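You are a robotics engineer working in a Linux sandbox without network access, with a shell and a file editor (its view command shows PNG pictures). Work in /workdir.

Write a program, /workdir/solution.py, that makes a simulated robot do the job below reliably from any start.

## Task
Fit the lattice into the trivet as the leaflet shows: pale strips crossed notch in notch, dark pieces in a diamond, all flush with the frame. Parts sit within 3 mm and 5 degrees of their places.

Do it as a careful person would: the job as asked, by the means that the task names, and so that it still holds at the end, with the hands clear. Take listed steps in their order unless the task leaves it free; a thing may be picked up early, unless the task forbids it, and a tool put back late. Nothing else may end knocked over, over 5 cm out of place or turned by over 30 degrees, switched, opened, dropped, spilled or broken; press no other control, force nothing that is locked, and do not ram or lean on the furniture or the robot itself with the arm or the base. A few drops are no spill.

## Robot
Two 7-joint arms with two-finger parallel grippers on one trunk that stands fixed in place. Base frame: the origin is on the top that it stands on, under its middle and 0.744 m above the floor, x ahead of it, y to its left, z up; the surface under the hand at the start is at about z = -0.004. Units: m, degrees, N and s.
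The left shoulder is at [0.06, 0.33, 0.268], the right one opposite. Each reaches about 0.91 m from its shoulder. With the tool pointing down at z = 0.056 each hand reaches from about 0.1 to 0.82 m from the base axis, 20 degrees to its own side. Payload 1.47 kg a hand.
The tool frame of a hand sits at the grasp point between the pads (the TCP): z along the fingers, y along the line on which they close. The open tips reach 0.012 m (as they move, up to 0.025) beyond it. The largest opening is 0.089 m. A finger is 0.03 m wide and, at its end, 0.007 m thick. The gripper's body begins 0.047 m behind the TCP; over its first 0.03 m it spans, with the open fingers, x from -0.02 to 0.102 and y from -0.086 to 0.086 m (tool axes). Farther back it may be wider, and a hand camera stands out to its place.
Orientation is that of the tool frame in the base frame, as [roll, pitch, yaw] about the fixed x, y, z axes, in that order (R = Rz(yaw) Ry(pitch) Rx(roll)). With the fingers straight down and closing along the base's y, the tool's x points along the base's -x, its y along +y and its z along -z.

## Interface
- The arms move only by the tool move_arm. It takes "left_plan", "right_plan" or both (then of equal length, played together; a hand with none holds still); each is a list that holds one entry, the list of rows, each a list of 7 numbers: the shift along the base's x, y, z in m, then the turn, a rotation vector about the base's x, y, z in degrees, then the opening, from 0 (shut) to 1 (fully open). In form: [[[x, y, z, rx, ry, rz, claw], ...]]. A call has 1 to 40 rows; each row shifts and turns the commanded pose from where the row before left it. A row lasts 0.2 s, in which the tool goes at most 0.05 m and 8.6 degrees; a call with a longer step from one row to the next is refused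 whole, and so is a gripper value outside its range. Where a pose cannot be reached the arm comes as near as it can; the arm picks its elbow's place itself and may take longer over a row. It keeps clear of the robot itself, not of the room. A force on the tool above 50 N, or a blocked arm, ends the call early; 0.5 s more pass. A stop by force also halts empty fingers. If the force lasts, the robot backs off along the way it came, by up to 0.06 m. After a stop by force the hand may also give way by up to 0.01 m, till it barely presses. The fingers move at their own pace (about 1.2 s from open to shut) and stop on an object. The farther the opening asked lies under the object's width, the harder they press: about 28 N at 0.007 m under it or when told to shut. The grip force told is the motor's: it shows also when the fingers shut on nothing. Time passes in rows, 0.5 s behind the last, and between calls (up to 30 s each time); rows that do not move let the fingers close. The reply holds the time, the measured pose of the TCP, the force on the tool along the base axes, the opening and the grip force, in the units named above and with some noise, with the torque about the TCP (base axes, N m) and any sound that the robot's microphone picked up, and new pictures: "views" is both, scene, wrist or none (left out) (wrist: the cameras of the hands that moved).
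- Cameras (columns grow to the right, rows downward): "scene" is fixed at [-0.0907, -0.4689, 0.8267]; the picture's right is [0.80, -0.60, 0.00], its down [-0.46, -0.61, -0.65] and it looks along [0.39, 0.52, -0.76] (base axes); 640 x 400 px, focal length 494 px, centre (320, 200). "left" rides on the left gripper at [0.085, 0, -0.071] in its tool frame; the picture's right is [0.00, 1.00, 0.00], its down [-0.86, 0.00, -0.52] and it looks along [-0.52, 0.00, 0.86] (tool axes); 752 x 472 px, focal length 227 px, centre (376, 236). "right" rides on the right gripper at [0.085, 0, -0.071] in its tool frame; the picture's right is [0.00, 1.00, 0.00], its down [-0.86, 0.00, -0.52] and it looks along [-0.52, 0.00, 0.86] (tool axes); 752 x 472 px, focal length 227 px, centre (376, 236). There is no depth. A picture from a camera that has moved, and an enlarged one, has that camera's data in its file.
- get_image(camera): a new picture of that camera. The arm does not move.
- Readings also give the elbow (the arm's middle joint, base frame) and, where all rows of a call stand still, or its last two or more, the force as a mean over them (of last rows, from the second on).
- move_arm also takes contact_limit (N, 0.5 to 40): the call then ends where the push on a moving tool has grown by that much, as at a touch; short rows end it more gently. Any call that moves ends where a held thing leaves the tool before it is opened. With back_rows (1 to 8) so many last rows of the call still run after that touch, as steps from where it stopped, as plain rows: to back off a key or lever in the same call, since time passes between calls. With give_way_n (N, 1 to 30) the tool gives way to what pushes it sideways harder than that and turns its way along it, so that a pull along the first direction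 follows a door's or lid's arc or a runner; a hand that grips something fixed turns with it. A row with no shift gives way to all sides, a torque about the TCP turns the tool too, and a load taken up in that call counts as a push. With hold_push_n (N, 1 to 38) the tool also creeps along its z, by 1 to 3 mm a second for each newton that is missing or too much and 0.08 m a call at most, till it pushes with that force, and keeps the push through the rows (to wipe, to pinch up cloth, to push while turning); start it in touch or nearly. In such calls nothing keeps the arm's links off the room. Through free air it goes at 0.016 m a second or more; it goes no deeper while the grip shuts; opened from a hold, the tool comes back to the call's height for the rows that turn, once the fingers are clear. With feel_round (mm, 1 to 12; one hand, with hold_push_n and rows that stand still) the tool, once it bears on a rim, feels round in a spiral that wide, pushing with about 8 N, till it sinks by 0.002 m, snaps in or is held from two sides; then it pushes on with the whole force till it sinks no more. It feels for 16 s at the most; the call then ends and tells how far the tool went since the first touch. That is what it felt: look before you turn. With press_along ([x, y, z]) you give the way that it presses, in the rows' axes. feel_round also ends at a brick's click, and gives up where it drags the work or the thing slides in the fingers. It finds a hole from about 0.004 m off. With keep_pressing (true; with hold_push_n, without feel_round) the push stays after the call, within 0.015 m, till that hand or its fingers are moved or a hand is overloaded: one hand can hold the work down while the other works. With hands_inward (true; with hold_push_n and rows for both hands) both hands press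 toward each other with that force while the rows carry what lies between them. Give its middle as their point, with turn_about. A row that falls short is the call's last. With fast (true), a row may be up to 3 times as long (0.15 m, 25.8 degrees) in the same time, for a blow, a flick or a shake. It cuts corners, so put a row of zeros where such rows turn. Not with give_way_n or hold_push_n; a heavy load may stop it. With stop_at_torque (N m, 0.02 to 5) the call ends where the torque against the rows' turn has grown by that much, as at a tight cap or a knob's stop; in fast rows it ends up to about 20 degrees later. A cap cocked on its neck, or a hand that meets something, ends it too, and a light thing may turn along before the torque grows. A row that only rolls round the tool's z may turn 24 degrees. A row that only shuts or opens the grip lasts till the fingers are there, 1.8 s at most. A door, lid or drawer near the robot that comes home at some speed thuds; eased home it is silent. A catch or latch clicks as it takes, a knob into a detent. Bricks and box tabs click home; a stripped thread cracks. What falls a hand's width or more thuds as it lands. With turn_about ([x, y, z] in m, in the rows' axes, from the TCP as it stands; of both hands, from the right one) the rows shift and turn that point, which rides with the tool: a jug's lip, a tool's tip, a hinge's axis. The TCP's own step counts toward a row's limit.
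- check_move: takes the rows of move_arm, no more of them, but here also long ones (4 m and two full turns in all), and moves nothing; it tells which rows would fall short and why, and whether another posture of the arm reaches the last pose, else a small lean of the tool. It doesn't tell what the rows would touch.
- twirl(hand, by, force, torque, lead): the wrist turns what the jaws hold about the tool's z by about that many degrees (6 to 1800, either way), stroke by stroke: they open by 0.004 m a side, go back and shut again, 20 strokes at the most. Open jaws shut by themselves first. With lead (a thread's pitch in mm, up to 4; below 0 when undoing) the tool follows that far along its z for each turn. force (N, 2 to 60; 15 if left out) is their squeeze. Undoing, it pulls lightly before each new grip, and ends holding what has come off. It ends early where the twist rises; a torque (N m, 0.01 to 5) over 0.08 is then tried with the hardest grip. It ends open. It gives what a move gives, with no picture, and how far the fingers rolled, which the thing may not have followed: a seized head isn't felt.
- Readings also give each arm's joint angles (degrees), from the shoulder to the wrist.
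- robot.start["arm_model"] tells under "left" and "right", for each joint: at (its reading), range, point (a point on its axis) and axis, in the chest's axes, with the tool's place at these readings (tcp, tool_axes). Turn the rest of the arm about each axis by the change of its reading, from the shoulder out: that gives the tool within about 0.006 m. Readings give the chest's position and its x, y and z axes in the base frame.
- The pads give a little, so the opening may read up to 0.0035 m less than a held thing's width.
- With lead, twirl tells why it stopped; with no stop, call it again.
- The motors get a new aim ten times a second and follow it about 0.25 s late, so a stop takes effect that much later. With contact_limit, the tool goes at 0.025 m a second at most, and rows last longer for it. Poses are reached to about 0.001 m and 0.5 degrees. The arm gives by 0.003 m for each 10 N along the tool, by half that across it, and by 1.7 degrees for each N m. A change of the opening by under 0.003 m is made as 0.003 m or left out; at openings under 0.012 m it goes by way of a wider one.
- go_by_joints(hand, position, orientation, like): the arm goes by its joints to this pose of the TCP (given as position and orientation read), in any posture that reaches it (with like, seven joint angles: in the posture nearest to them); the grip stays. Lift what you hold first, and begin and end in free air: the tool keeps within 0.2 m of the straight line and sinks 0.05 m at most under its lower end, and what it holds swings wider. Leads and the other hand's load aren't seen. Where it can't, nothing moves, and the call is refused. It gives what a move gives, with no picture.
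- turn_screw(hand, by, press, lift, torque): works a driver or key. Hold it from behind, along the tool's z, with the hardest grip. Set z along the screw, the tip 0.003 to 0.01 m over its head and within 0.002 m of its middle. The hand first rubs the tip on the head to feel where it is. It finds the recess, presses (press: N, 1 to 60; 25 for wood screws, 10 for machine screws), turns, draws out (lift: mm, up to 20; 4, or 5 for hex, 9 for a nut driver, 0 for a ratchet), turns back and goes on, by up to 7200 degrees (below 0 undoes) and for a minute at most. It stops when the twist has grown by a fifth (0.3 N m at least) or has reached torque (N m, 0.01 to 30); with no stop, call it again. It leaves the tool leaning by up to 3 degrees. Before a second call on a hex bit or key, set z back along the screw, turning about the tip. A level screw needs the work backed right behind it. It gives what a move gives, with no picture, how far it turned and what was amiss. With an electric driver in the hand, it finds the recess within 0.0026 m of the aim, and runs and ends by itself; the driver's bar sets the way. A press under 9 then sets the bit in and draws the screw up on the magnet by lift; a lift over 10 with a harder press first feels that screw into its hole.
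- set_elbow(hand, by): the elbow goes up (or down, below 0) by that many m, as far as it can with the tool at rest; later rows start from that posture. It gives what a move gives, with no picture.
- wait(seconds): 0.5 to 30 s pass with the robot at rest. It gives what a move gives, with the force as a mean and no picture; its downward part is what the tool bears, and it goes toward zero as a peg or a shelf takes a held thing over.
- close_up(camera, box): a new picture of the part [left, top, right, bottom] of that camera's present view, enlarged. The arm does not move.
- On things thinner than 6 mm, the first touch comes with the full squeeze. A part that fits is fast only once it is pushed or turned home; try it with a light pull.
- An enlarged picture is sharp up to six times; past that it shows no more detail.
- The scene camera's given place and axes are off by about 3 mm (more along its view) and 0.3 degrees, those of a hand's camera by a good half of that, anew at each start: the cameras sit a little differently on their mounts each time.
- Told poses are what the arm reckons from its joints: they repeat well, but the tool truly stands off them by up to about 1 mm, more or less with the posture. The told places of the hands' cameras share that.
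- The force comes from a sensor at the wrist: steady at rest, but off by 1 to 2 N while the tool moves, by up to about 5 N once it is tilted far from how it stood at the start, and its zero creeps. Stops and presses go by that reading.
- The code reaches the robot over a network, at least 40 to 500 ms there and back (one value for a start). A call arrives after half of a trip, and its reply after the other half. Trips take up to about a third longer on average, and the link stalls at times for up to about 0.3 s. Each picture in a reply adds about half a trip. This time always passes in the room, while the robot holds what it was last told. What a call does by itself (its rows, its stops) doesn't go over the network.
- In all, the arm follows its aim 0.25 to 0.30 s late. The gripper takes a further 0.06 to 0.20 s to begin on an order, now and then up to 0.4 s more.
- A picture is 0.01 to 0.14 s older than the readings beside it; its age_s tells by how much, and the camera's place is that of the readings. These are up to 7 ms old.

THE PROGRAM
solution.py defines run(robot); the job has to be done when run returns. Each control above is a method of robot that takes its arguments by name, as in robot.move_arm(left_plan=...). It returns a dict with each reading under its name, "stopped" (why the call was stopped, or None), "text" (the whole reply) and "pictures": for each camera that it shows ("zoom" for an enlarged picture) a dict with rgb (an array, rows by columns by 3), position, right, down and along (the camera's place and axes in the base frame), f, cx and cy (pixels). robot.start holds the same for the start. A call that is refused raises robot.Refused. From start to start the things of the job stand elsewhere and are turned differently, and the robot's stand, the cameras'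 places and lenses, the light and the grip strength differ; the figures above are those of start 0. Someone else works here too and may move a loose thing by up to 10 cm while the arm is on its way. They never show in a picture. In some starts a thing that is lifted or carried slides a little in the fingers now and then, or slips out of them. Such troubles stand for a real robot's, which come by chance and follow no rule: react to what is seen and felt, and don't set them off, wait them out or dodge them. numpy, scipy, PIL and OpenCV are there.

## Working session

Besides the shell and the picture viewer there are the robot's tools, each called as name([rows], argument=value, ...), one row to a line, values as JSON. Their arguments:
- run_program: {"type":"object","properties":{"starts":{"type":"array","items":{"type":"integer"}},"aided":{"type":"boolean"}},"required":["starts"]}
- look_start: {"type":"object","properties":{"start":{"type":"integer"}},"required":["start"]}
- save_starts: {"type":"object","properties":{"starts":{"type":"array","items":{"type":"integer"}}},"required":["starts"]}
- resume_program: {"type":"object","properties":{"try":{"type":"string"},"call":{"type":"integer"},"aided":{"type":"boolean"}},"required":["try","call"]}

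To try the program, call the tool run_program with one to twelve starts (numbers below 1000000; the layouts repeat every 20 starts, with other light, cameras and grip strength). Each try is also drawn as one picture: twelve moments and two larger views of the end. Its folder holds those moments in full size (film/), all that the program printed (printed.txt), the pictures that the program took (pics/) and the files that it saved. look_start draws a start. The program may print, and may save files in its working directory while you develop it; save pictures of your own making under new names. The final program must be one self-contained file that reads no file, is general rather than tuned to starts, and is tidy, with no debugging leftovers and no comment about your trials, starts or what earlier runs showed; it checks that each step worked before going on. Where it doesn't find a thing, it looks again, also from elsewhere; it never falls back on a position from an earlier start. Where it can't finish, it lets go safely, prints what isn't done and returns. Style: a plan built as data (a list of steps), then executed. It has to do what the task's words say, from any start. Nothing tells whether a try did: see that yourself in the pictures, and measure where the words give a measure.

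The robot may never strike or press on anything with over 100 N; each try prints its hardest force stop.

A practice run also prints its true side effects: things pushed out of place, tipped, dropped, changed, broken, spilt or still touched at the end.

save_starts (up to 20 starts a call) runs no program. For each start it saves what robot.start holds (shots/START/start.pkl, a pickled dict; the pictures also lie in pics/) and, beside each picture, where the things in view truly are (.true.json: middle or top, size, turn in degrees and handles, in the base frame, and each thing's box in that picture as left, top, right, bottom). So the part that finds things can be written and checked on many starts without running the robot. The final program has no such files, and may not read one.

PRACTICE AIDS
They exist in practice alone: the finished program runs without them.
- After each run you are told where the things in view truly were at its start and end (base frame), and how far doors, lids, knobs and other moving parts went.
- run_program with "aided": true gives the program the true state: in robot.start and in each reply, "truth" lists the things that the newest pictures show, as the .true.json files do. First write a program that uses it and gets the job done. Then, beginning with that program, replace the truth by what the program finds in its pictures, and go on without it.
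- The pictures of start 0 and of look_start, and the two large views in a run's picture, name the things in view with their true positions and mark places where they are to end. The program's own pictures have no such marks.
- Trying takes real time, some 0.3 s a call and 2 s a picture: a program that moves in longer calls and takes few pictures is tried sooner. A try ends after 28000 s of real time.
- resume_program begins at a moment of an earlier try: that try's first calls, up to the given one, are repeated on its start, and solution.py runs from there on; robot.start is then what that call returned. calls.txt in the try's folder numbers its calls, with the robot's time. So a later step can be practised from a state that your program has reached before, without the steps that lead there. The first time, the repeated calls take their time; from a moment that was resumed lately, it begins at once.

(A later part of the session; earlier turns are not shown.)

```bash
cd /workdir && cat solution.py
```

```text
"""Fits the lattice into the trivet.

Each hand first calibrates its camera on the frame. A part is then found by fitting its
model to pictures, gripped, measured in the fingers, lined up with the frame as the same
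camera sees it, lowered under a force limit and felt to be flush. The parts go in in the
leaflet's order. One that lies flat is stood up by passing it from hand to hand, and one
that was moved or has slipped is looked for again.
"""

import contextlib
import functools
import itertools
import math
from collections import Counter
from dataclasses import dataclass

import cv2
import numpy as np
from scipy.ndimage import gaussian_filter
from scipy.spatial import ConvexHull, KDTree
from scipy.spatial.transform import Rotation

MM = 0.001

# The kit's proportions in mm. Its actual size is measured on the frame.
PITCH = 48.0
THICK = 6.0
HEIGHT = 19.3
STRIP_LENGTH = 195.2
PIECE_LENGTH = 59.0
NOTCH = 6.7
SLOT = (4.75, 6.4)
FRAME_OUTER = 110.35
FRAME_INNER = 93.15
FRAME_HEIGHT = 24.0
BLOCK_HEIGHT = 11.0
BOARD_HALF = (163.0, 421.0)
RAILS = (((63, 80), (152, 347)), ((-80, -63), (152, 347)), ((38, 66), (-320, -165)), ((-57, -29), (-320, -165)))
RAIL_HEIGHT = 9.0

# The gripper, in m and tool axes.
MAX_OPENING = 0.089
TIP = 0.0246
FINGER_HALF_WIDTH = 0.015
FINGER_THICK = 0.0066
KNUCKLE_THICK = 0.015
KNUCKLE_ABOVE_TIP = 0.008
CAMERA_AXES = np.array([[0, -0.8558, -0.5173], [1, 0, 0], [0, -0.5173, 0.8558]])
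SHOULDER = (0.06, 0.33)
INNER_REACH = 0.205
EASY_REACH = 0.36
WRIST_TO_TIP = 0.27
UPRIGHT_POSTURE = [0, -40, -14, 142, -9, 78, -99]

UP = np.array([0.0, 0.0, 1.0])
DOWNWARD = np.diag([-1.0, 1.0, -1.0])


class Failed(Exception):
    """A step did not work out."""


# ---------------------------------------------------------------- poses and shapes

def turn(vector):
    """The rotation matrix of a rotation vector in degrees."""
    return Rotation.from_rotvec(vector, degrees=True).as_matrix()


def turn_of(matrix):
    return Rotation.from_matrix(matrix).as_rotvec(degrees=True)


def pose(axes=np.eye(3), origin=(0, 0, 0)):
    result = np.eye(4)
    result[:3, :3] = axes
    result[:3, 3] = origin
    return result


def shift(x=0.0, y=0.0, z=0.0):
    return pose(origin=(x, y, z))


def spin(x=0.0, y=0.0, z=0.0):
    return pose(turn([x, y, z]))


def nudge(step):
    """The pose of three shifts in mm and three turns in degrees."""
    return pose(turn(step[3:6]), np.asarray(step[:3]) * MM)


def step_of(transform):
    return np.concatenate([transform[:3, 3] / MM, turn_of(transform[:3, :3])])


def carry(transform, points):
    return np.asarray(points) @ transform[:3, :3].T + transform[:3, 3]


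def between(a, b):
    """Pose b in the axes of pose a."""
    return np.linalg.inv(a) @ b


def heading(transform):
    return math.degrees(math.atan2(transform[1, 0], transform[0, 0]))


def levelled(transform):
    """The pose with only its heading kept of its turn."""
    return shift(*transform[:3, 3]) @ spin(z=heading(transform))


def lean_and_yaw(axes):
    """Splits a tool's turn from pointing down into a yaw and then a lean."""
    back = -axes[:, 2]
    axis = np.cross(UP, back)
    size = np.linalg.norm(axis)
    lean = axis * math.degrees(math.atan2(size, back[2])) / max(size, 1e-9)
    return lean, heading(turn(-lean) @ axes @ DOWNWARD)


def pointing_down(origin, yaw):
    return pose(turn(UP * yaw) @ DOWNWARD, origin)


def about(point, vector):
    """A turn by a rotation vector about a point."""
    return shift(*point) @ spin(*vector) @ shift(*-np.asarray(point))


def in_jaws(held):
    """A part's pose in the tool's axes once the jaws have squared and centred it."""
    across = held[:3, np.abs(held[1, :3]).argmax()]
    across = across * np.sign(across[1])
    squared = about((0, 0, TIP - 0.004), np.degrees(np.cross(across, [0, 1, 0]))) @ held
    return shift(y=-squared[1, 3]) @ squared


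def box(xs, ys, zs):
    return np.array(list(itertools.product(xs, ys, zs)), float)


def edge_samples(a, b):
    """Points along an edge, more densely on a short one."""
    count = math.ceil(2 * math.sqrt(np.linalg.norm(b - a) / MM))
    return a + np.outer((np.arange(count) + 0.5) / count, b - a)


def planes_of(lump):
    return np.unique(ConvexHull(lump).equations.round(7), axis=0)


class Solid:
    """A union of convex lumps, with points on its edges and the faces that meet there."""

    def __init__(self, lumps):
        self.lumps = lumps
        hulls = [ConvexHull(lump) for lump in lumps]
        self.planes = [planes_of(lump) for lump in lumps]
        rows = []
        for index, hull in enumerate(hulls):
            for face, neighbours in enumerate(hull.neighbors):
                for other in neighbours[neighbours > face]:
                    normals = hull.equations[[face, other], :3]
                    if normals[0] @ normals[1] > 0.999:
                        continue
                    a, b = hull.points[np.intersect1d(hull.simplices[face], hull.simplices[other])]
                    along = (b - a) / np.linalg.norm(b - a)
                    rows += [(p, along, *normals) for p in edge_samples(a, b) if not self.holds(p, index)]
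        self.points, self.along, self.face_a, self.face_b = np.array(rows).transpose(1, 0, 2)

    def holds(self, point, but):
        return any((planes[:, :3] @ point + planes[:, 3]).max() < 1e-5
                   for index, planes in enumerate(self.planes) if index != but)

    def hides(self, points, eye):
        """Which of the points lie behind the solid, seen from the eye."""
        hidden = np.zeros(len(points), bool)
        for planes in self.planes:
            start = points @ planes[:, :3].T + planes[:, 3] + 0.1 * MM
            rate = (eye - points) @ planes[:, :3].T
            cut = -start / np.where(np.abs(rate) < 1e-12, 1e-12, rate)
            enters = np.where(rate < 0, cut, 0).max(1)
            leaves = np.where(rate >= 0, cut, 1).min(1)
            hidden |= enters < leaves
        return hidden

    def edges(self, eye, outline_only):
        """The visible edge points, the edges' directions, and the way out of the solid."""
        sight = eye - self.points
        front_a = (sight * self.face_a).sum(1) > 0
        front_b = (sight * self.face_b).sum(1) > 0
        keep = front_a ^ front_b if outline_only else front_a | front_b
        points, along, sight = self.points[keep], self.along[keep], sight[keep]
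        outward = np.cross(along, sight)
        outward *= np.sign((outward * (self.face_a + self.face_b)[keep]).sum(1, keepdims=True))
        outward /= np.linalg.norm(outward, axis=1, keepdims=True) + 1e-12
        keep = ~self.hides(points + outward * 0.3 * MM - sight if outline_only else points, eye)
        return points[keep], along[keep], outward[keep]


class Rim:
    """The outline of the frame's top face, with its slots."""

    def __init__(self, unit):
        depth, width = SLOT
        path = [(FRAME_INNER, FRAME_INNER)]
        for middle in (PITCH, 0, -PITCH):
            path += [(FRAME_INNER, middle + width / 2), (FRAME_INNER + depth, middle + width / 2),
                     (FRAME_INNER + depth, middle - width / 2), (FRAME_INNER, middle - width / 2)]
        path.append((FRAME_INNER, -FRAME_INNER))
        sides = [((FRAME_OUTER, -FRAME_OUTER), (FRAME_OUTER, FRAME_OUTER)), *zip(path, path[1:])]
        rows = []
        for quarter, side in itertools.product(range(4), sides):
            a, b = (turn(UP * 90 * quarter) @ [*end, 0] * unit for end in side)
            along = (b - a) / np.linalg.norm(b - a)
            rows += [(p, along, np.cross(along, UP)) for p in edge_samples(a, b)]
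        self.samples = tuple(np.array(rows).transpose(1, 0, 2))

    def edges(self, eye, outline_only):
        return self.samples


def chamfered_bar(x0, x1, z0, z1, end=1.0, side=0.6, rise=1.0):
    half = THICK / 2
    return np.vstack([box((x0, x1), (-half, half), (z0 + rise, z1 - rise)),
                      box((x0 + end, x1 - end), (side - half, half - side), (z0, z1))])


def strip_solid(unit):
    """A strip along x with its notches toward +z."""
    cuts = [middle + sign * NOTCH / 2 for middle in (-PITCH, 0, PITCH) for sign in (-1, 1)]
    ends = [-STRIP_LENGTH / 2, *cuts, STRIP_LENGTH / 2]
    teeth = [chamfered_bar(a, b, -HEIGHT / 2, HEIGHT / 2) for a, b in zip(ends[::2], ends[1::2])]
    bridges = [chamfered_bar(a - 2, b + 2, -HEIGHT / 2, 0) for a, b in zip(cuts[::2], cuts[1::2])]
    return Solid([lump * unit for lump in teeth + bridges])


def piece_solid(unit, inset=1.0, rise=1.6):
    """A pointed piece along x, standing on edge."""
    corners = []
    for less, z in ((0, HEIGHT / 2 - rise), (inset, HEIGHT / 2)):
        tip, half = PIECE_LENGTH / 2 - less * math.sqrt(2), THICK / 2 - less
        corners += [box((-tip, tip), (0,), (-z, z)), box((half - tip, tip - half), (-half, half), (-z, z))]
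    return Solid([np.vstack(corners) * unit])


def frame_points(unit):
    """Points on top of the frame's walls, of the blocks that hold its corners and of the racks' rails."""
    wall = box(np.linspace(FRAME_INNER, FRAME_OUTER, 5), np.linspace(-FRAME_OUTER, FRAME_OUTER, 60), (0,))
    corner = np.linspace(FRAME_OUTER - 32, FRAME_OUTER + 18, 12)
    block = box(corner, corner, (BLOCK_HEIGHT - FRAME_HEIGHT,))
    side = np.vstack([wall, block[block.max(1) > FRAME_OUTER]])
    rails = [box(np.linspace(*xs, 6), np.linspace(*ys, 40), (RAIL_HEIGHT - FRAME_HEIGHT,)) for xs, ys in RAILS]
    return np.vstack([side @ turn(UP * 90 * quarter) for quarter in range(4)] + rails) * unit


def gripper_lumps(opening):
    """Rough convex lumps of the gripper in tool axes."""
    half, xs = opening / 2, (-FINGER_HALF_WIDTH, FINGER_HALF_WIDTH)
    lumps = [box((-0.02, 0.021), (-0.086, 0.086), (-0.06, -0.046))]
    for side in (-1, 1):
        lumps += [box(xs, (side * half, side * (half + FINGER_THICK)), (-0.02, TIP)),
                  box(xs, (side * half, side * (half + KNUCKLE_THICK)), (-0.02, TIP - KNUCKLE_ABOVE_TIP)),
                  np.vstack([box(xs, (side * half, side * (half + 0.021)), (-0.008,)),
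                             box(xs, (side * half, side * 0.065), (-0.047,))])]
    return lumps


def tip_retreat(opening):
    """How much less far than TIP the fingers reach at an opening."""
    return 2.2 * max(opening - 0.014, 0) ** 2


def fingertips(opening):
    across = (opening + FINGER_THICK) / 2
    return box(np.linspace(-FINGER_HALF_WIDTH, FINGER_HALF_WIDTH, 5), (-across, across), (TIP - tip_retreat(opening),))


@functools.cache
def gripper_planes(opening):
    return [planes_of(lump) for lump in gripper_lumps(opening)]


def clearance(tool, opening, points):
    """About how far the nearest of the points stays from the gripper."""
    local = carry(np.linalg.inv(tool), points)
    local = local[np.abs(local).max(1) < 0.1]
    return min((local @ planes[:, :3].T + planes[:, 3]).max(1).min(initial=1.0) for planes in gripper_planes(opening))

# ---------------------------------------------------------------- pictures

BRIGHTER = np.array([0.5, 0.7, 0.0])
AGAINST_BOARD = {"strip": np.array([0.6, 0.4, -0.9]), "piece": np.array([0.9, 0.0, -1.15])}


def warmth(colours):
    return (colours[..., 0] - colours[..., 2]) / (colours[..., 0] + colours[..., 2] + 10)


def camera_axes(picture):
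    told = np.column_stack([picture[name] for name in ("right", "down", "along")])
    return Rotation.from_matrix(told).as_matrix()


class View:
    """A picture of a hand's camera, with the pose that the tool had."""

    def __init__(self, picture, hand):
        axes = camera_axes(picture) @ CAMERA_AXES.T
        self.tool = pose(axes, picture["position"] - axes @ hand.told_camera)
        self.hand = hand
        self.focal = picture["f"]
        self.centre = np.array([picture["cx"], picture["cy"]])
        self.rgb = cv2.GaussianBlur(picture["rgb"].astype(np.float32), (0, 0), 0.8) * hand.gains
        self.free = np.ones(self.rgb.shape[:2], np.uint8)
        for lump in gripper_lumps(hand.width):
            local = carry(np.linalg.inv(hand.mount), lump)
            corners = self.pixels(local).clip(-2e4, 2e4).astype(np.int32)
            cv2.fillConvexPoly(self.free, cv2.convexHull(corners), 0)

    @property
    def camera(self):
        return self.tool @ self.hand.mount

    def pixels(self, local):
        return local[..., :2] / np.maximum(local[..., 2:], 0.005) * self.focal + self.centre

    def project(self, points):
        return self.pixels(carry(np.linalg.inv(self.camera), points))

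    def colours(self, pixels):
        where = (pixels - 0.5).astype(np.float32)
        return cv2.remap(self.rgb, where, None, cv2.INTER_LINEAR, borderMode=cv2.BORDER_REPLICATE)

    def shows(self, pixels):
        """Which pixels lie in the picture and beside the gripper."""
        size = np.array(self.free.shape[::-1])
        index = pixels.clip(0, size - 1).astype(int)
        inside = ((pixels > 2) & (pixels < size - 2)).all(-1)
        return inside & (self.free[index[..., 1], index[..., 0]] > 0)


@dataclass
class Fit:
    """Fitted parameters, with the model's edge points in view and which of them matched."""
    step: np.ndarray
    points: np.ndarray
    matched: np.ndarray

    @property
    def support(self):
        return self.matched.sum() / max(len(self.matched), 25)

    def support_at_ends(self, half_length):
        """The support at the worse of a bar's ends; an end out of sight counts as fair."""
        ends = [self.matched[side * self.points[:, 0] > half_length - 4 * MM] for side in (-1, 1)]
        return min((end.sum() + 2.4) / (len(end) + 4) for end in ends)


def visible_edges(view, shape, placed, contrast, hidden):
    """A shape's edge points in a view, with their pixels, outward normals there and depths."""
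    eye = np.linalg.inv(placed)[:3, 3]
    points, along, outward = shape.edges(eye, contrast is not None)
    local = carry(placed, points)
    pixels = view.pixels(local)
    tangent = view.pixels(carry(placed, points + along * 1e-4)) - pixels
    normal = tangent[:, ::-1] * [1, -1] / (np.linalg.norm(tangent, axis=1, keepdims=True) + 1e-12)
    away = view.pixels(carry(placed, points + outward * 1e-4)) - pixels
    normal *= np.where((normal * away).sum(1, keepdims=True) < 0, -1, 1)
    keep = view.shows(pixels)
    if hidden is not None:
        keep[keep] = ~hidden(carry(view.camera, local[keep]), view.camera[:3, 3])
    return points[keep], pixels[keep], normal[keep], local[keep, 2]


def match_edges(view, shape, placed, reach, contrast, hidden):
    """Looks across each model edge for an edge in the picture.

    Returns the model points, the normals of the planes of sight through the edges that
    were found, and which points found one. With a contrast, only a change of colour
    in that sense counts.
    """
    points, pixels, normal, depth = visible_edges(view, shape, placed, contrast, hidden)
    if len(points) == 0:
        return points, points, np.zeros(0, bool)
    span = np.maximum(reach * view.focal / depth, 2.0)[:, None]
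< truncated lines 391-1289 >
...nd(carry(between(hand.frame, hand.measured), fingertips(grip.opening)))
                raise Failed("the fingers met something on the way down")

    def close_on(self, hand, kind, place, *widths):
        """Shuts the fingers on a part at a place in the frame's axes, and checks how wide it is."""
        hand.set_opening(0.0)
        if not min(widths) - 0.002 < hand.width < max(widths) + 0.0015:
            hand.set_opening(max(min(widths), hand.width) + 0.008)
            raise Failed("the fingers did not close on the part")
        hand.load = Part(kind, in_jaws(between(hand.measured, hand.frame @ place)))

    def pick(self, hand, part, grip):
        self.sight(hand, part, grip)
        self.reach_down(hand, part, grip)
        self.close_on(hand, part.kind, part.place, 2 * (self.kit.half_thick if part.upright else self.kit.half_height))
        self.parts.remove(part)
        hand.go(shift(z=0.03) @ hand.aim, pace=0.01)
        self.inspect(hand)

    def bring_into_open(self, hand, part, grip):
        """Takes a part that has fallen or is hemmed in, and sets it down where there is room."""
        if part.fallen:
            hand.opening = grip.opening
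            self.travel(hand, shift(z=0.06) @ levelled(part.place) @ grip.tool)
        else:
            self.sight(hand, part, grip)
        self.reach_down(hand, part, grip)
        place = levelled(part.place) @ spin(x=0 if part.upright else 90)
        self.close_on(hand, part.kind, place, 2 * self.kit.half_thick, 2 * self.kit.half_height, grip.width)
        self.parts.remove(part)
        hand.go(shift(z=0.06) @ hand.aim, pace=0.01)
        self.put_down(hand)

    def inspect(self, hand):
        """Measures how the part sits in the fingers."""
        part = hand.load
        view = hand.view_of(carry(hand.measured @ part.place, self.kit.solid[part.kind].points), margin=20)
        part.place = held_pose(self.kit, view, part.kind, part.place)

    def offered_edge(self, giver, held):
        """Which edge of a part that is held flat will face the other hand: +1 for the notched one."""
        return giver.sign * np.sign(held[1, 2])

    def hand_over(self, giver):
        """Passes a part that is held by its edges to the other hand, which takes it by its faces."""
        taker, kit, kind, held = self.other(giver), self.kit, giver.load.kind, giver.load.place
        spot = shift(0, giver.sign * 0.22, 0.05)
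        self.travel(giver, spot @ pointing_down((0, 0, TIP), 180))
        giver.go(giver.frame @ spot @ spin(x=-45 * giver.sign) @ pointing_down((0, 0, 0), 180) @ shift(*-held[:3, 3]))
        place = between(giver.frame, giver.measured) @ held
        edge = spin(x=90 - 90 * self.offered_edge(giver, held))
        held_at = np.linalg.inv(held)[0, 3]
        aside = held_at - math.copysign(HANDOVER_GAP, held_at)
        grips = [edge @ pointing_down((aside, 0, kit.half_height - 0.009 + TIP), yaw) for yaw in (0, 180)]
        tool = taker.frame @ max((place @ grip for grip in grips), key=lambda tool: tool[0, 0])
        taker.opening = 0.02
        self.travel(taker, spot @ pointing_down((0, taker.sign * 0.17, 0.11), 180))
        taker.go(tool @ shift(z=-0.06))
        taker.go(tool @ shift(z=-0.02))
        if not taker.feel(tool, 4, pace=0.004):
            raise Failed("the hands met")
        self.close_on(taker, kind, place, 2 * kit.half_thick)
        giver.let_go(2 * kit.half_height + 0.012)
        giver.go(giver.aim @ shift(z=-0.06), pace=0.02)
        self.park(giver)
        taker.go(taker.frame @ pointing_down((0.03, taker.sign * 0.2, TRAVEL_HEIGHT), 180))

    def measure_frame(self, hand):
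        """The frame's pose as the hand's camera sees it from where it is now."""
        views = [hand.view((376, 200), 1.3)]
        frame, fit = locate(views, self.kit.rim, hand.frame, [2, 2, 0.5, 0.05, 0.05, 1], (4, 3, 2, 1, 0.7), BRIGHTER)
        if fit.support < 0.45:
            raise Failed("the frame is not where it was")
        return frame

    def best_way_round(self, hand, place):
        """The place for the held part, turned end for end or upside down as suits the hand."""
        def cost(candidate):
            tool = candidate @ np.linalg.inv(hand.load.place)
            return self.awkwardness(hand, tool) + 1000 * tool[2, 2]

        return min((place @ spin(z=yaw) @ spin(x=roll) for yaw in (0, 180) for roll in (0, 90, 180, 270)), key=cost)

    def level_on_rim(self, hand, seat):
        """Rests a strip on the rim beside its slots, which levels it in the fingers and tells its height."""
        on_rim = hand.frame @ shift(z=2 * self.kit.half_height) @ seat @ shift(y=0.010)
        tool = on_rim @ np.linalg.inv(hand.load.place)
        hand.go(shift(z=0.010) @ tool)
        if hand.feel(shift(z=-0.010) @ tool, 10):
            raise Failed("the strip did not meet the rim")
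        early = hand.measured[2, 3] - tool[2, 3]
        hand.load.place = between(shift(z=early) @ tool, on_rim)
        hand.go(shift(z=0.008) @ hand.aim)

    def room_to_lower(self, tool):
        """How deep the part can go before the fingers meet the frame or the lattice."""
        if clearance(tool, NARROW_OPENING, self.obstacles()) > 2 * MM:
            return 2 * self.kit.half_height
        tips = carry(tool, box((-FINGER_HALF_WIDTH, FINGER_HALF_WIDTH), (0,), (TIP,)))
        return 2 * self.kit.half_height + tips[:, 2].min() - 1.5 * MM

    def lower(self, hand, step, tool, depth):
        """Lowers the held part by that depth toward where the tool would have it seated; returns whether it went.

        A strip would tip in the fingers rather than press, so it is wiggled past each mouth
        that it has to enter: the slots in the rim, and the notches of the strips below.
        """
        entry = shift(z=2 * self.kit.half_height) @ tool
        goal = shift(z=-depth) @ entry
        hand.go(shift(z=0.005) @ entry)
        if step.kind == "strip":
            hand.go(entry)
        elif hand.feel(goal, 5):
            return True
        hand.wiggle_down(3 * MM)
        notch = self.kit.half_height - MM / 2
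        if step.notches < 0 and depth > notch + 3 * MM and hand.feel(shift(z=-notch) @ entry, 10):
            hand.wiggle_down(3 * MM)
        hand.feel(goal, 10)
        return hand.measured[2, 3] - goal[2, 3] < (2 if step.kind == "strip" else 1) * MM

    def insert(self, hand, step):
        """Lines the held part up with its seat, lowers it in, lets go and sees to it that it is flush."""
        seat = self.best_way_round(hand, self.seat(step))
        hover = shift(z=2 * self.kit.half_height + 0.012) @ seat @ np.linalg.inv(hand.load.place)
        self.travel(hand, hover)
        for x, y in ENTRY_SHIFTS:
            if step.kind == "strip":
                self.level_on_rim(hand, seat)
                hand.go(hand.frame @ hover)
            frame = self.measure_frame(hand)
            tool = seat @ np.linalg.inv(hand.load.place)
            if self.lower(hand, step, frame @ tool @ shift(x * MM, y * MM), self.room_to_lower(tool)):
                break
            hand.go(frame @ hover, pace=0.01)
        else:
            raise Failed("the part does not go into its seat")
        proud = between(frame, hand.measured)[2, 3] - tool[2, 3]
        hand.let_go(NARROW_OPENING)
        hand.go(pose(hand.aim[:3, :3], [*hand.aim[:2, 3], frame[2, 3] + TIP + 0.02]), pace=0.01)
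        forces = FIRM_PRESSES if step.kind == "strip" else LIGHT_PRESSES
        if proud > FLUSH / 2 and not self.press(hand, step, frame, forces):
            raise Failed("the part is not flush in its seat")

    def press(self, hand, step, frame, forces):
        """Presses a part home with the shut fingers; returns whether it is felt to be flush."""
        seat = self.seat(step)
        yaw = min((step.yaw, step.yaw + 180),
                  key=lambda yaw: abs(hand.yaw_change(frame @ pointing_down(seat[:3, 3], yaw))))
        hand.opening = 0.0
        for force in forces:
            heights = []
            for along in (0, -1.5, 1.5) if step.kind == "strip" else (0,):
                x, y, _ = carry(seat, (along * PITCH * self.kit.unit, 0, 0))
                spot = frame @ pointing_down((x, y, TIP), yaw)
                hand.go(shift(z=0.022) @ spot)
                hand.feel(shift(z=-0.008 - force / 2000) @ spot, force)
                heights.append(hand.measured[2, 3] - spot[2, 3])
                hand.go(shift(z=0.022) @ spot)
            if min(heights) < -2 * FLUSH:
                break
            if max(heights[-2:]) < FLUSH:
                return True
        return False

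    def sticks_in_seat(self, part, step):
        """Whether a part stands in the step's seat, at least part of the way down."""
        off, half_length = between(self.seat(step), part.place), self.kit.half_length[part.kind]
        in_line = abs(off[0, 3]) < 0.16 * half_length and abs(off[1, 3]) + abs(off[1, 0]) * half_length < 5 * MM
        return part.kind == step.kind and part.upright and in_line and part.place[2, 3] < 0.7 * self.kit.half_height

    def settles_in_seat(self, step):
        """Presses on a seat in which a part sticks or may be hidden; returns whether one is then flush there."""
        stuck = [part for part in self.parts if self.sticks_in_seat(part, step)]
        if not stuck and step.kind not in self.missing():
            return False
        above = (*self.seat(step)[:2, 3], TRAVEL_HEIGHT)
        hand = self.left if carry(self.left.frame, above)[1] > 0 else self.right
        self.park(self.other(hand))
        self.travel(hand, pointing_down(above, hand.sign * 135))
        flush = self.press(hand, step, hand.frame, FIRM_PRESSES)
        if flush:
            self.parts = [part for part in self.parts if part not in stuck]
        return flush

    def free_spot(self, hand):
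        """The nearest place on the hand's half of the board where its part has room all round."""
        kit, obstacles = self.kit, KDTree(self.obstacles()[:, :2])

        def merit(spot):
            spine = kit.spine(Part(hand.load.kind, spot))[:, :2]
            to_edge = (np.array(BOARD_HALF) * kit.unit - np.abs(spine)).min()
            reach = np.linalg.norm(hand.from_shoulder((hand.frame @ spot)[:3, 3]))
            room = min(obstacles.query(spine)[0].min(), 1.2 * to_edge, reach - 0.24, 0.65 - reach, 0.036)
            strain = max(hand.strain(hand.frame @ spot @ pointing_down((0, 0, 0), yaw)) for yaw in (0, 180))
            return room - min(strain, 15) * MM - 0.02 * np.linalg.norm((hand.frame @ spot - hand.aim)[:2, 3])

        spots = box(np.linspace(-0.1, 0.14, 13), hand.sign * np.linspace(0.16, 0.4, 13), (0, 90))
        return max((shift(x, y, kit.board) @ spin(z=yaw) for x, y, yaw in spots), key=merit)

    def put_down(self, hand, lean=0):
        """Sets the held part down on the board; with a lean, it comes to lie on its face."""
        place = self.best_way_round(hand, self.free_spot(hand))
        tool = min((place @ spin(x=side * lean) @ np.linalg.inv(hand.load.place) for side in (-1, 1)),
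                   key=lambda tool: hand.stretch(hand.frame @ tool))
        self.travel(hand, shift(z=0.08) @ tool)
        hand.feel(hand.frame @ shift(z=-0.005) @ tool, 8, pace=0.004)
        hand.glide(shift(z=1.1 * MM) @ hand.aim)
        hand.let_go(hand.width + 0.007)
        hand.go(hand.aim @ shift(z=-0.04), pace=0.01)

    def withdraw(self):
        """Draws both hands back along their fingers and puts down what they hold."""
        for hand in (self.left, self.right):
            if not hand.parked:
                hand.glide(hand.aim @ shift(z=-0.04), pace=0.01)
        for hand in (self.left, self.right):
            if hand.load:
                self.park(self.other(hand))
                self.put_down(hand)

    def on_frame(self, part):
        return np.abs(self.kit.spine(part)[:, :2]).max(1).min() < FRAME_OUTER * self.kit.unit

    def hand_for(self, part):
        """Each hand serves its own half; the left one, whose half empties first, also clears the frame."""
        return self.left if part.place[1, 3] > (-0.1 if self.on_frame(part) else 0) else self.right

    def choose(self, step):
        """The part to take next and the grip on it: one that lies on the frame, else the easiest for the step."""
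        in_the_way = [part for part in self.parts if self.on_frame(part)]
        choices = in_the_way or [part for part in self.parts if part.kind == step.kind]
        if not choices:
            raise Failed("no part for it is in sight")
        grips = {part: self.best_grip(self.hand_for(part), part, step) for part in choices}

        def cost(part):
            failures = sum(self.kit.overlaps(part, [other]) for other in self.balked)
            return grips[part].cost + 30 * failures + 5 * np.hypot(*part.place[:2, 3]) - 200 * part.place[2, 3]

        part = min(choices, key=cost)
        return part, grips[part]

    def attempt(self, step):
        """Fits the step's part, or else puts right what stands in the way of that; returns whether it is fitted."""
        if self.settles_in_seat(step):
            return True
        part, grip = self.choose(step)
        hand = self.hand_for(part)
        part.tried = True
        self.park(self.other(hand))
        if grip.makeshift:
            self.bring_into_open(hand, part, grip)
            return False
        self.pick(hand, part, grip)
        if not part.upright:
            self.hand_over(hand)
            self.put_down(self.other(hand))
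            return False
        if step.notches * part.place[2, 2] < 0:
            self.put_down(hand, lean=30)
            return False
        self.insert(hand, step)
        return True

    def carry_out(self, step):
        """Does a step; unless it works at once, the hands are freed and everything is looked at again."""
        trouble = Failed("its part could not be made ready")
        for _ in range(TRIES):
            try:
                if not self.up_to_date:
                    self.withdraw()
                    self.take_stock()
                self.up_to_date = self.attempt(step)
            except Failed as failure:
                trouble, self.up_to_date = failure, False
            if self.up_to_date:
                self.done.append(step)
                return
        raise trouble

    def stand_clear(self):
        """Puts down anything that is still held and takes both hands away."""
        for _ in range(3):
            with contextlib.suppress(Failed):
                self.withdraw()
                self.park(self.left)
                self.park(self.right)
                return


def run(robot):
    plan = make_plan()
    job = Job(robot, plan)
    try:
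        for step in plan:
            job.carry_out(step)
    except Failed as trouble:
        print("Not done:", ", ".join(step.name for step in plan if step not in job.done), f"({trouble})")
    finally:
        job.stand_clear()
```

View /workdir/runs/037_start68/film.png

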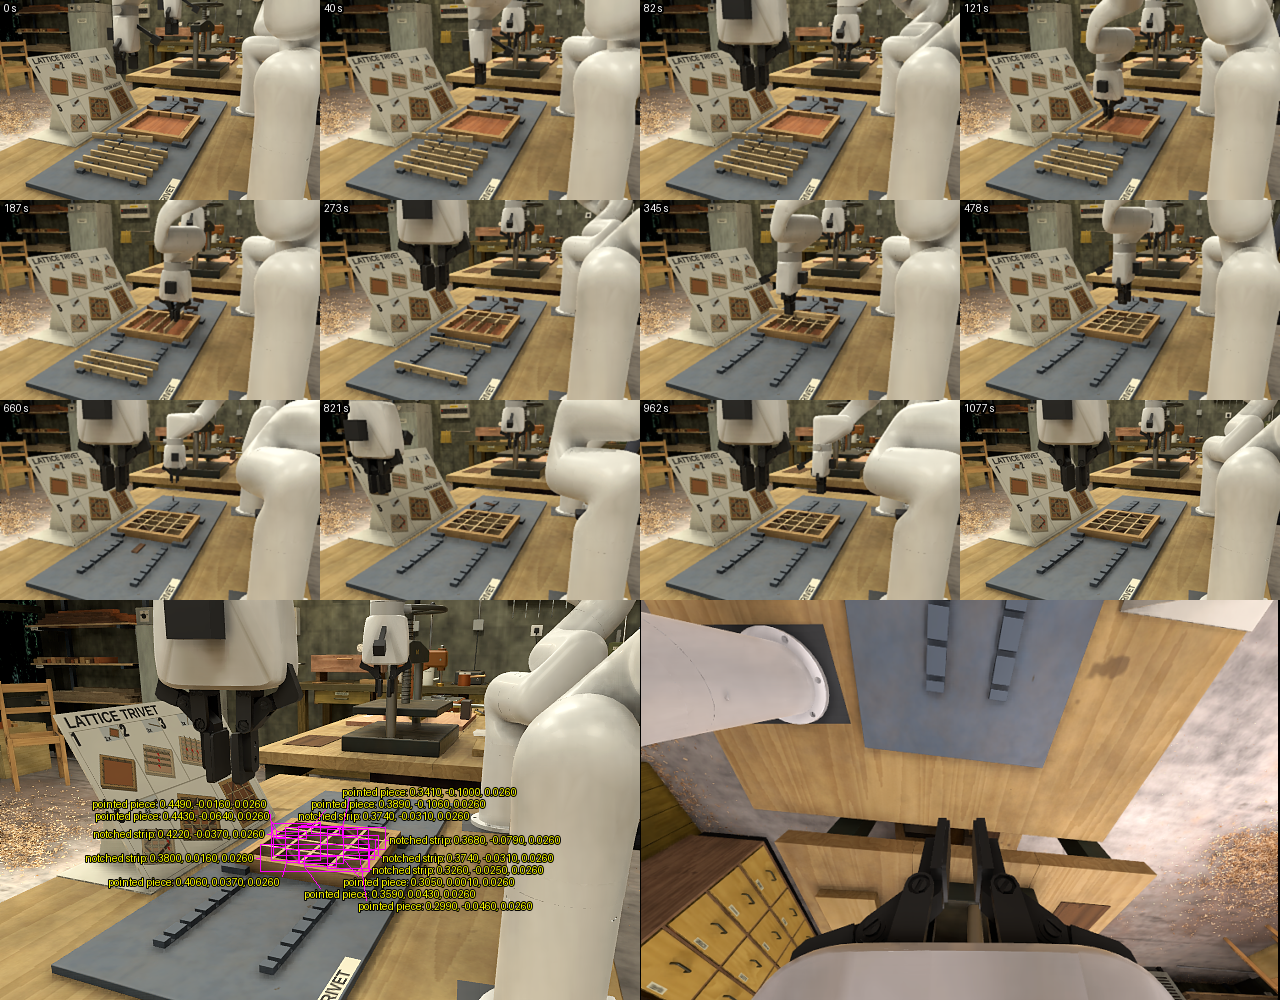

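```bash
cd /workdir && head -50 runs/037_start68/calls.txt; for d in runs/037_* runs/038_*; do echo $d $(wc -l < $d/calls.txt) $(ls $d/pics/*.png | wc -l) $(wc -c < $d/printed.txt) $(md5sum < $d/solution.py); done; ls runs/037_start68/film; ls runs/037_start68/pics | head -40
```

```text
1 2.0 s move_arm
2 3.8 s move_arm
3 7.2 s move_arm
4 10.6 s move_arm
5 14.2 s move_arm
6 14.2 s close_up
7 15.8 s move_arm
8 15.8 s close_up
9 17.1 s move_arm
10 17.2 s close_up
11 20.6 s move_arm
12 20.7 s close_up
13 24.1 s move_arm
14 24.2 s close_up
15 27.8 s move_arm
16 30.1 s move_arm
17 31.3 s move_arm
18 35.0 s move_arm
19 38.5 s move_arm
20 38.6 s close_up
21 40.0 s move_arm
22 40.1 s close_up
23 41.5 s move_arm
24 41.5 s close_up
25 45.0 s move_arm
26 45.1 s close_up
27 48.5 s move_arm
28 48.6 s close_up
29 52.2 s move_arm
30 54.8 s move_arm
31 56.0 s move_arm
32 58.4 s move_arm
33 58.4 s close_up
34 60.5 s move_arm
35 60.6 s close_up
36 62.6 s move_arm
37 62.7 s close_up
38 64.9 s move_arm
39 65.0 s close_up
40 67.0 s move_arm
41 67.1 s close_up
42 69.0 s move_arm
43 69.0 s close_up
44 75.0 s move_arm
45 78.0 s move_arm
46 78.1 s close_up
47 79.9 s move_arm
48 80.0 s close_up
49 82.0 s move_arm
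50 82.1 s close_up
runs/037_start60 511 127 0 72cec33605e97979c56acf3f405545cd -
runs/037_start61 361 67 0 72cec33605e97979c56acf3f405545cd -
runs/037_start62 358 67 0 72cec33605e97979c56acf3f405545cd -
runs/037_start63 366 67 0 72cec33605e97979c56acf3f405545cd -
runs/037_start64 561 130 0 72cec33605e97979c56acf3f405545cd -
runs/037_start65 358 67 0 72cec33605e97979c56acf3f405545cd -
runs/037_start66 355 67 0 72cec33605e97979c56acf3f405545cd -
runs/037_start67 389 81 0 72cec33605e97979c56acf3f405545cd -
runs/037_start68 682 176 0 72cec33605e97979c56acf3f405545cd -
runs/037_start69 435 95 0 72cec33605e97979c56acf3f405545cd -
runs/038_start70 359 67 0 72cec33605e97979c56acf3f405545cd -
runs/038_start71 356 67 0 72cec33605e97979c56acf3f405545cd -
runs/038_start72 437 85 0 72cec33605e97979c56acf3f405545cd -
runs/038_start73 354 67 0 72cec33605e97979c56acf3f405545cd -
runs/038_start74 491 113 0 72cec33605e97979c56acf3f405545cd -
runs/038_start75 369 68 0 72cec33605e97979c56acf3f405545cd -
runs/038_start76 490 112 0 72cec33605e97979c56acf3f405545cd -
runs/038_start77 355 67 0 72cec33605e97979c56acf3f405545cd -
runs/038_start78 354 67 0 72cec33605e97979c56acf3f405545cd -
runs/038_start79 356 67 0 72cec33605e97979c56acf3f405545cd -
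00_0s.png
01_40s.png
02_82s.png
03_121s.png
04_187s.png
05_273s.png
06_345s.png
07_478s.png
08_660s.png
09_821s.png
10_962s.png
11_1077s.png
000_left.json
000_left.png
000_right.json
000_right.png
000_scene.json
000_scene.png
008_zoom.json
008_zoom.png
010_zoom.json
010_zoom.png
012_zoom.json
012_zoom.png
015_zoom.json
015_zoom.png
017_zoom.json
017_zoom.png
025_zoom.json
025_zoom.png
028_zoom.json
028_zoom.png
030_zoom.json
030_zoom.png
032_zoom.json
032_zoom.png
035_zoom.json
035_zoom.png
042_zoom.json
042_zoom.png
044_zoom.json
044_zoom.png
046_zoom.json
046_zoom.png
049_zoom.json
049_zoom.png
051_zoom.json
051_zoom.png
053_zoom.json
053_zoom.png
057_zoom.json
057_zoom.png
```

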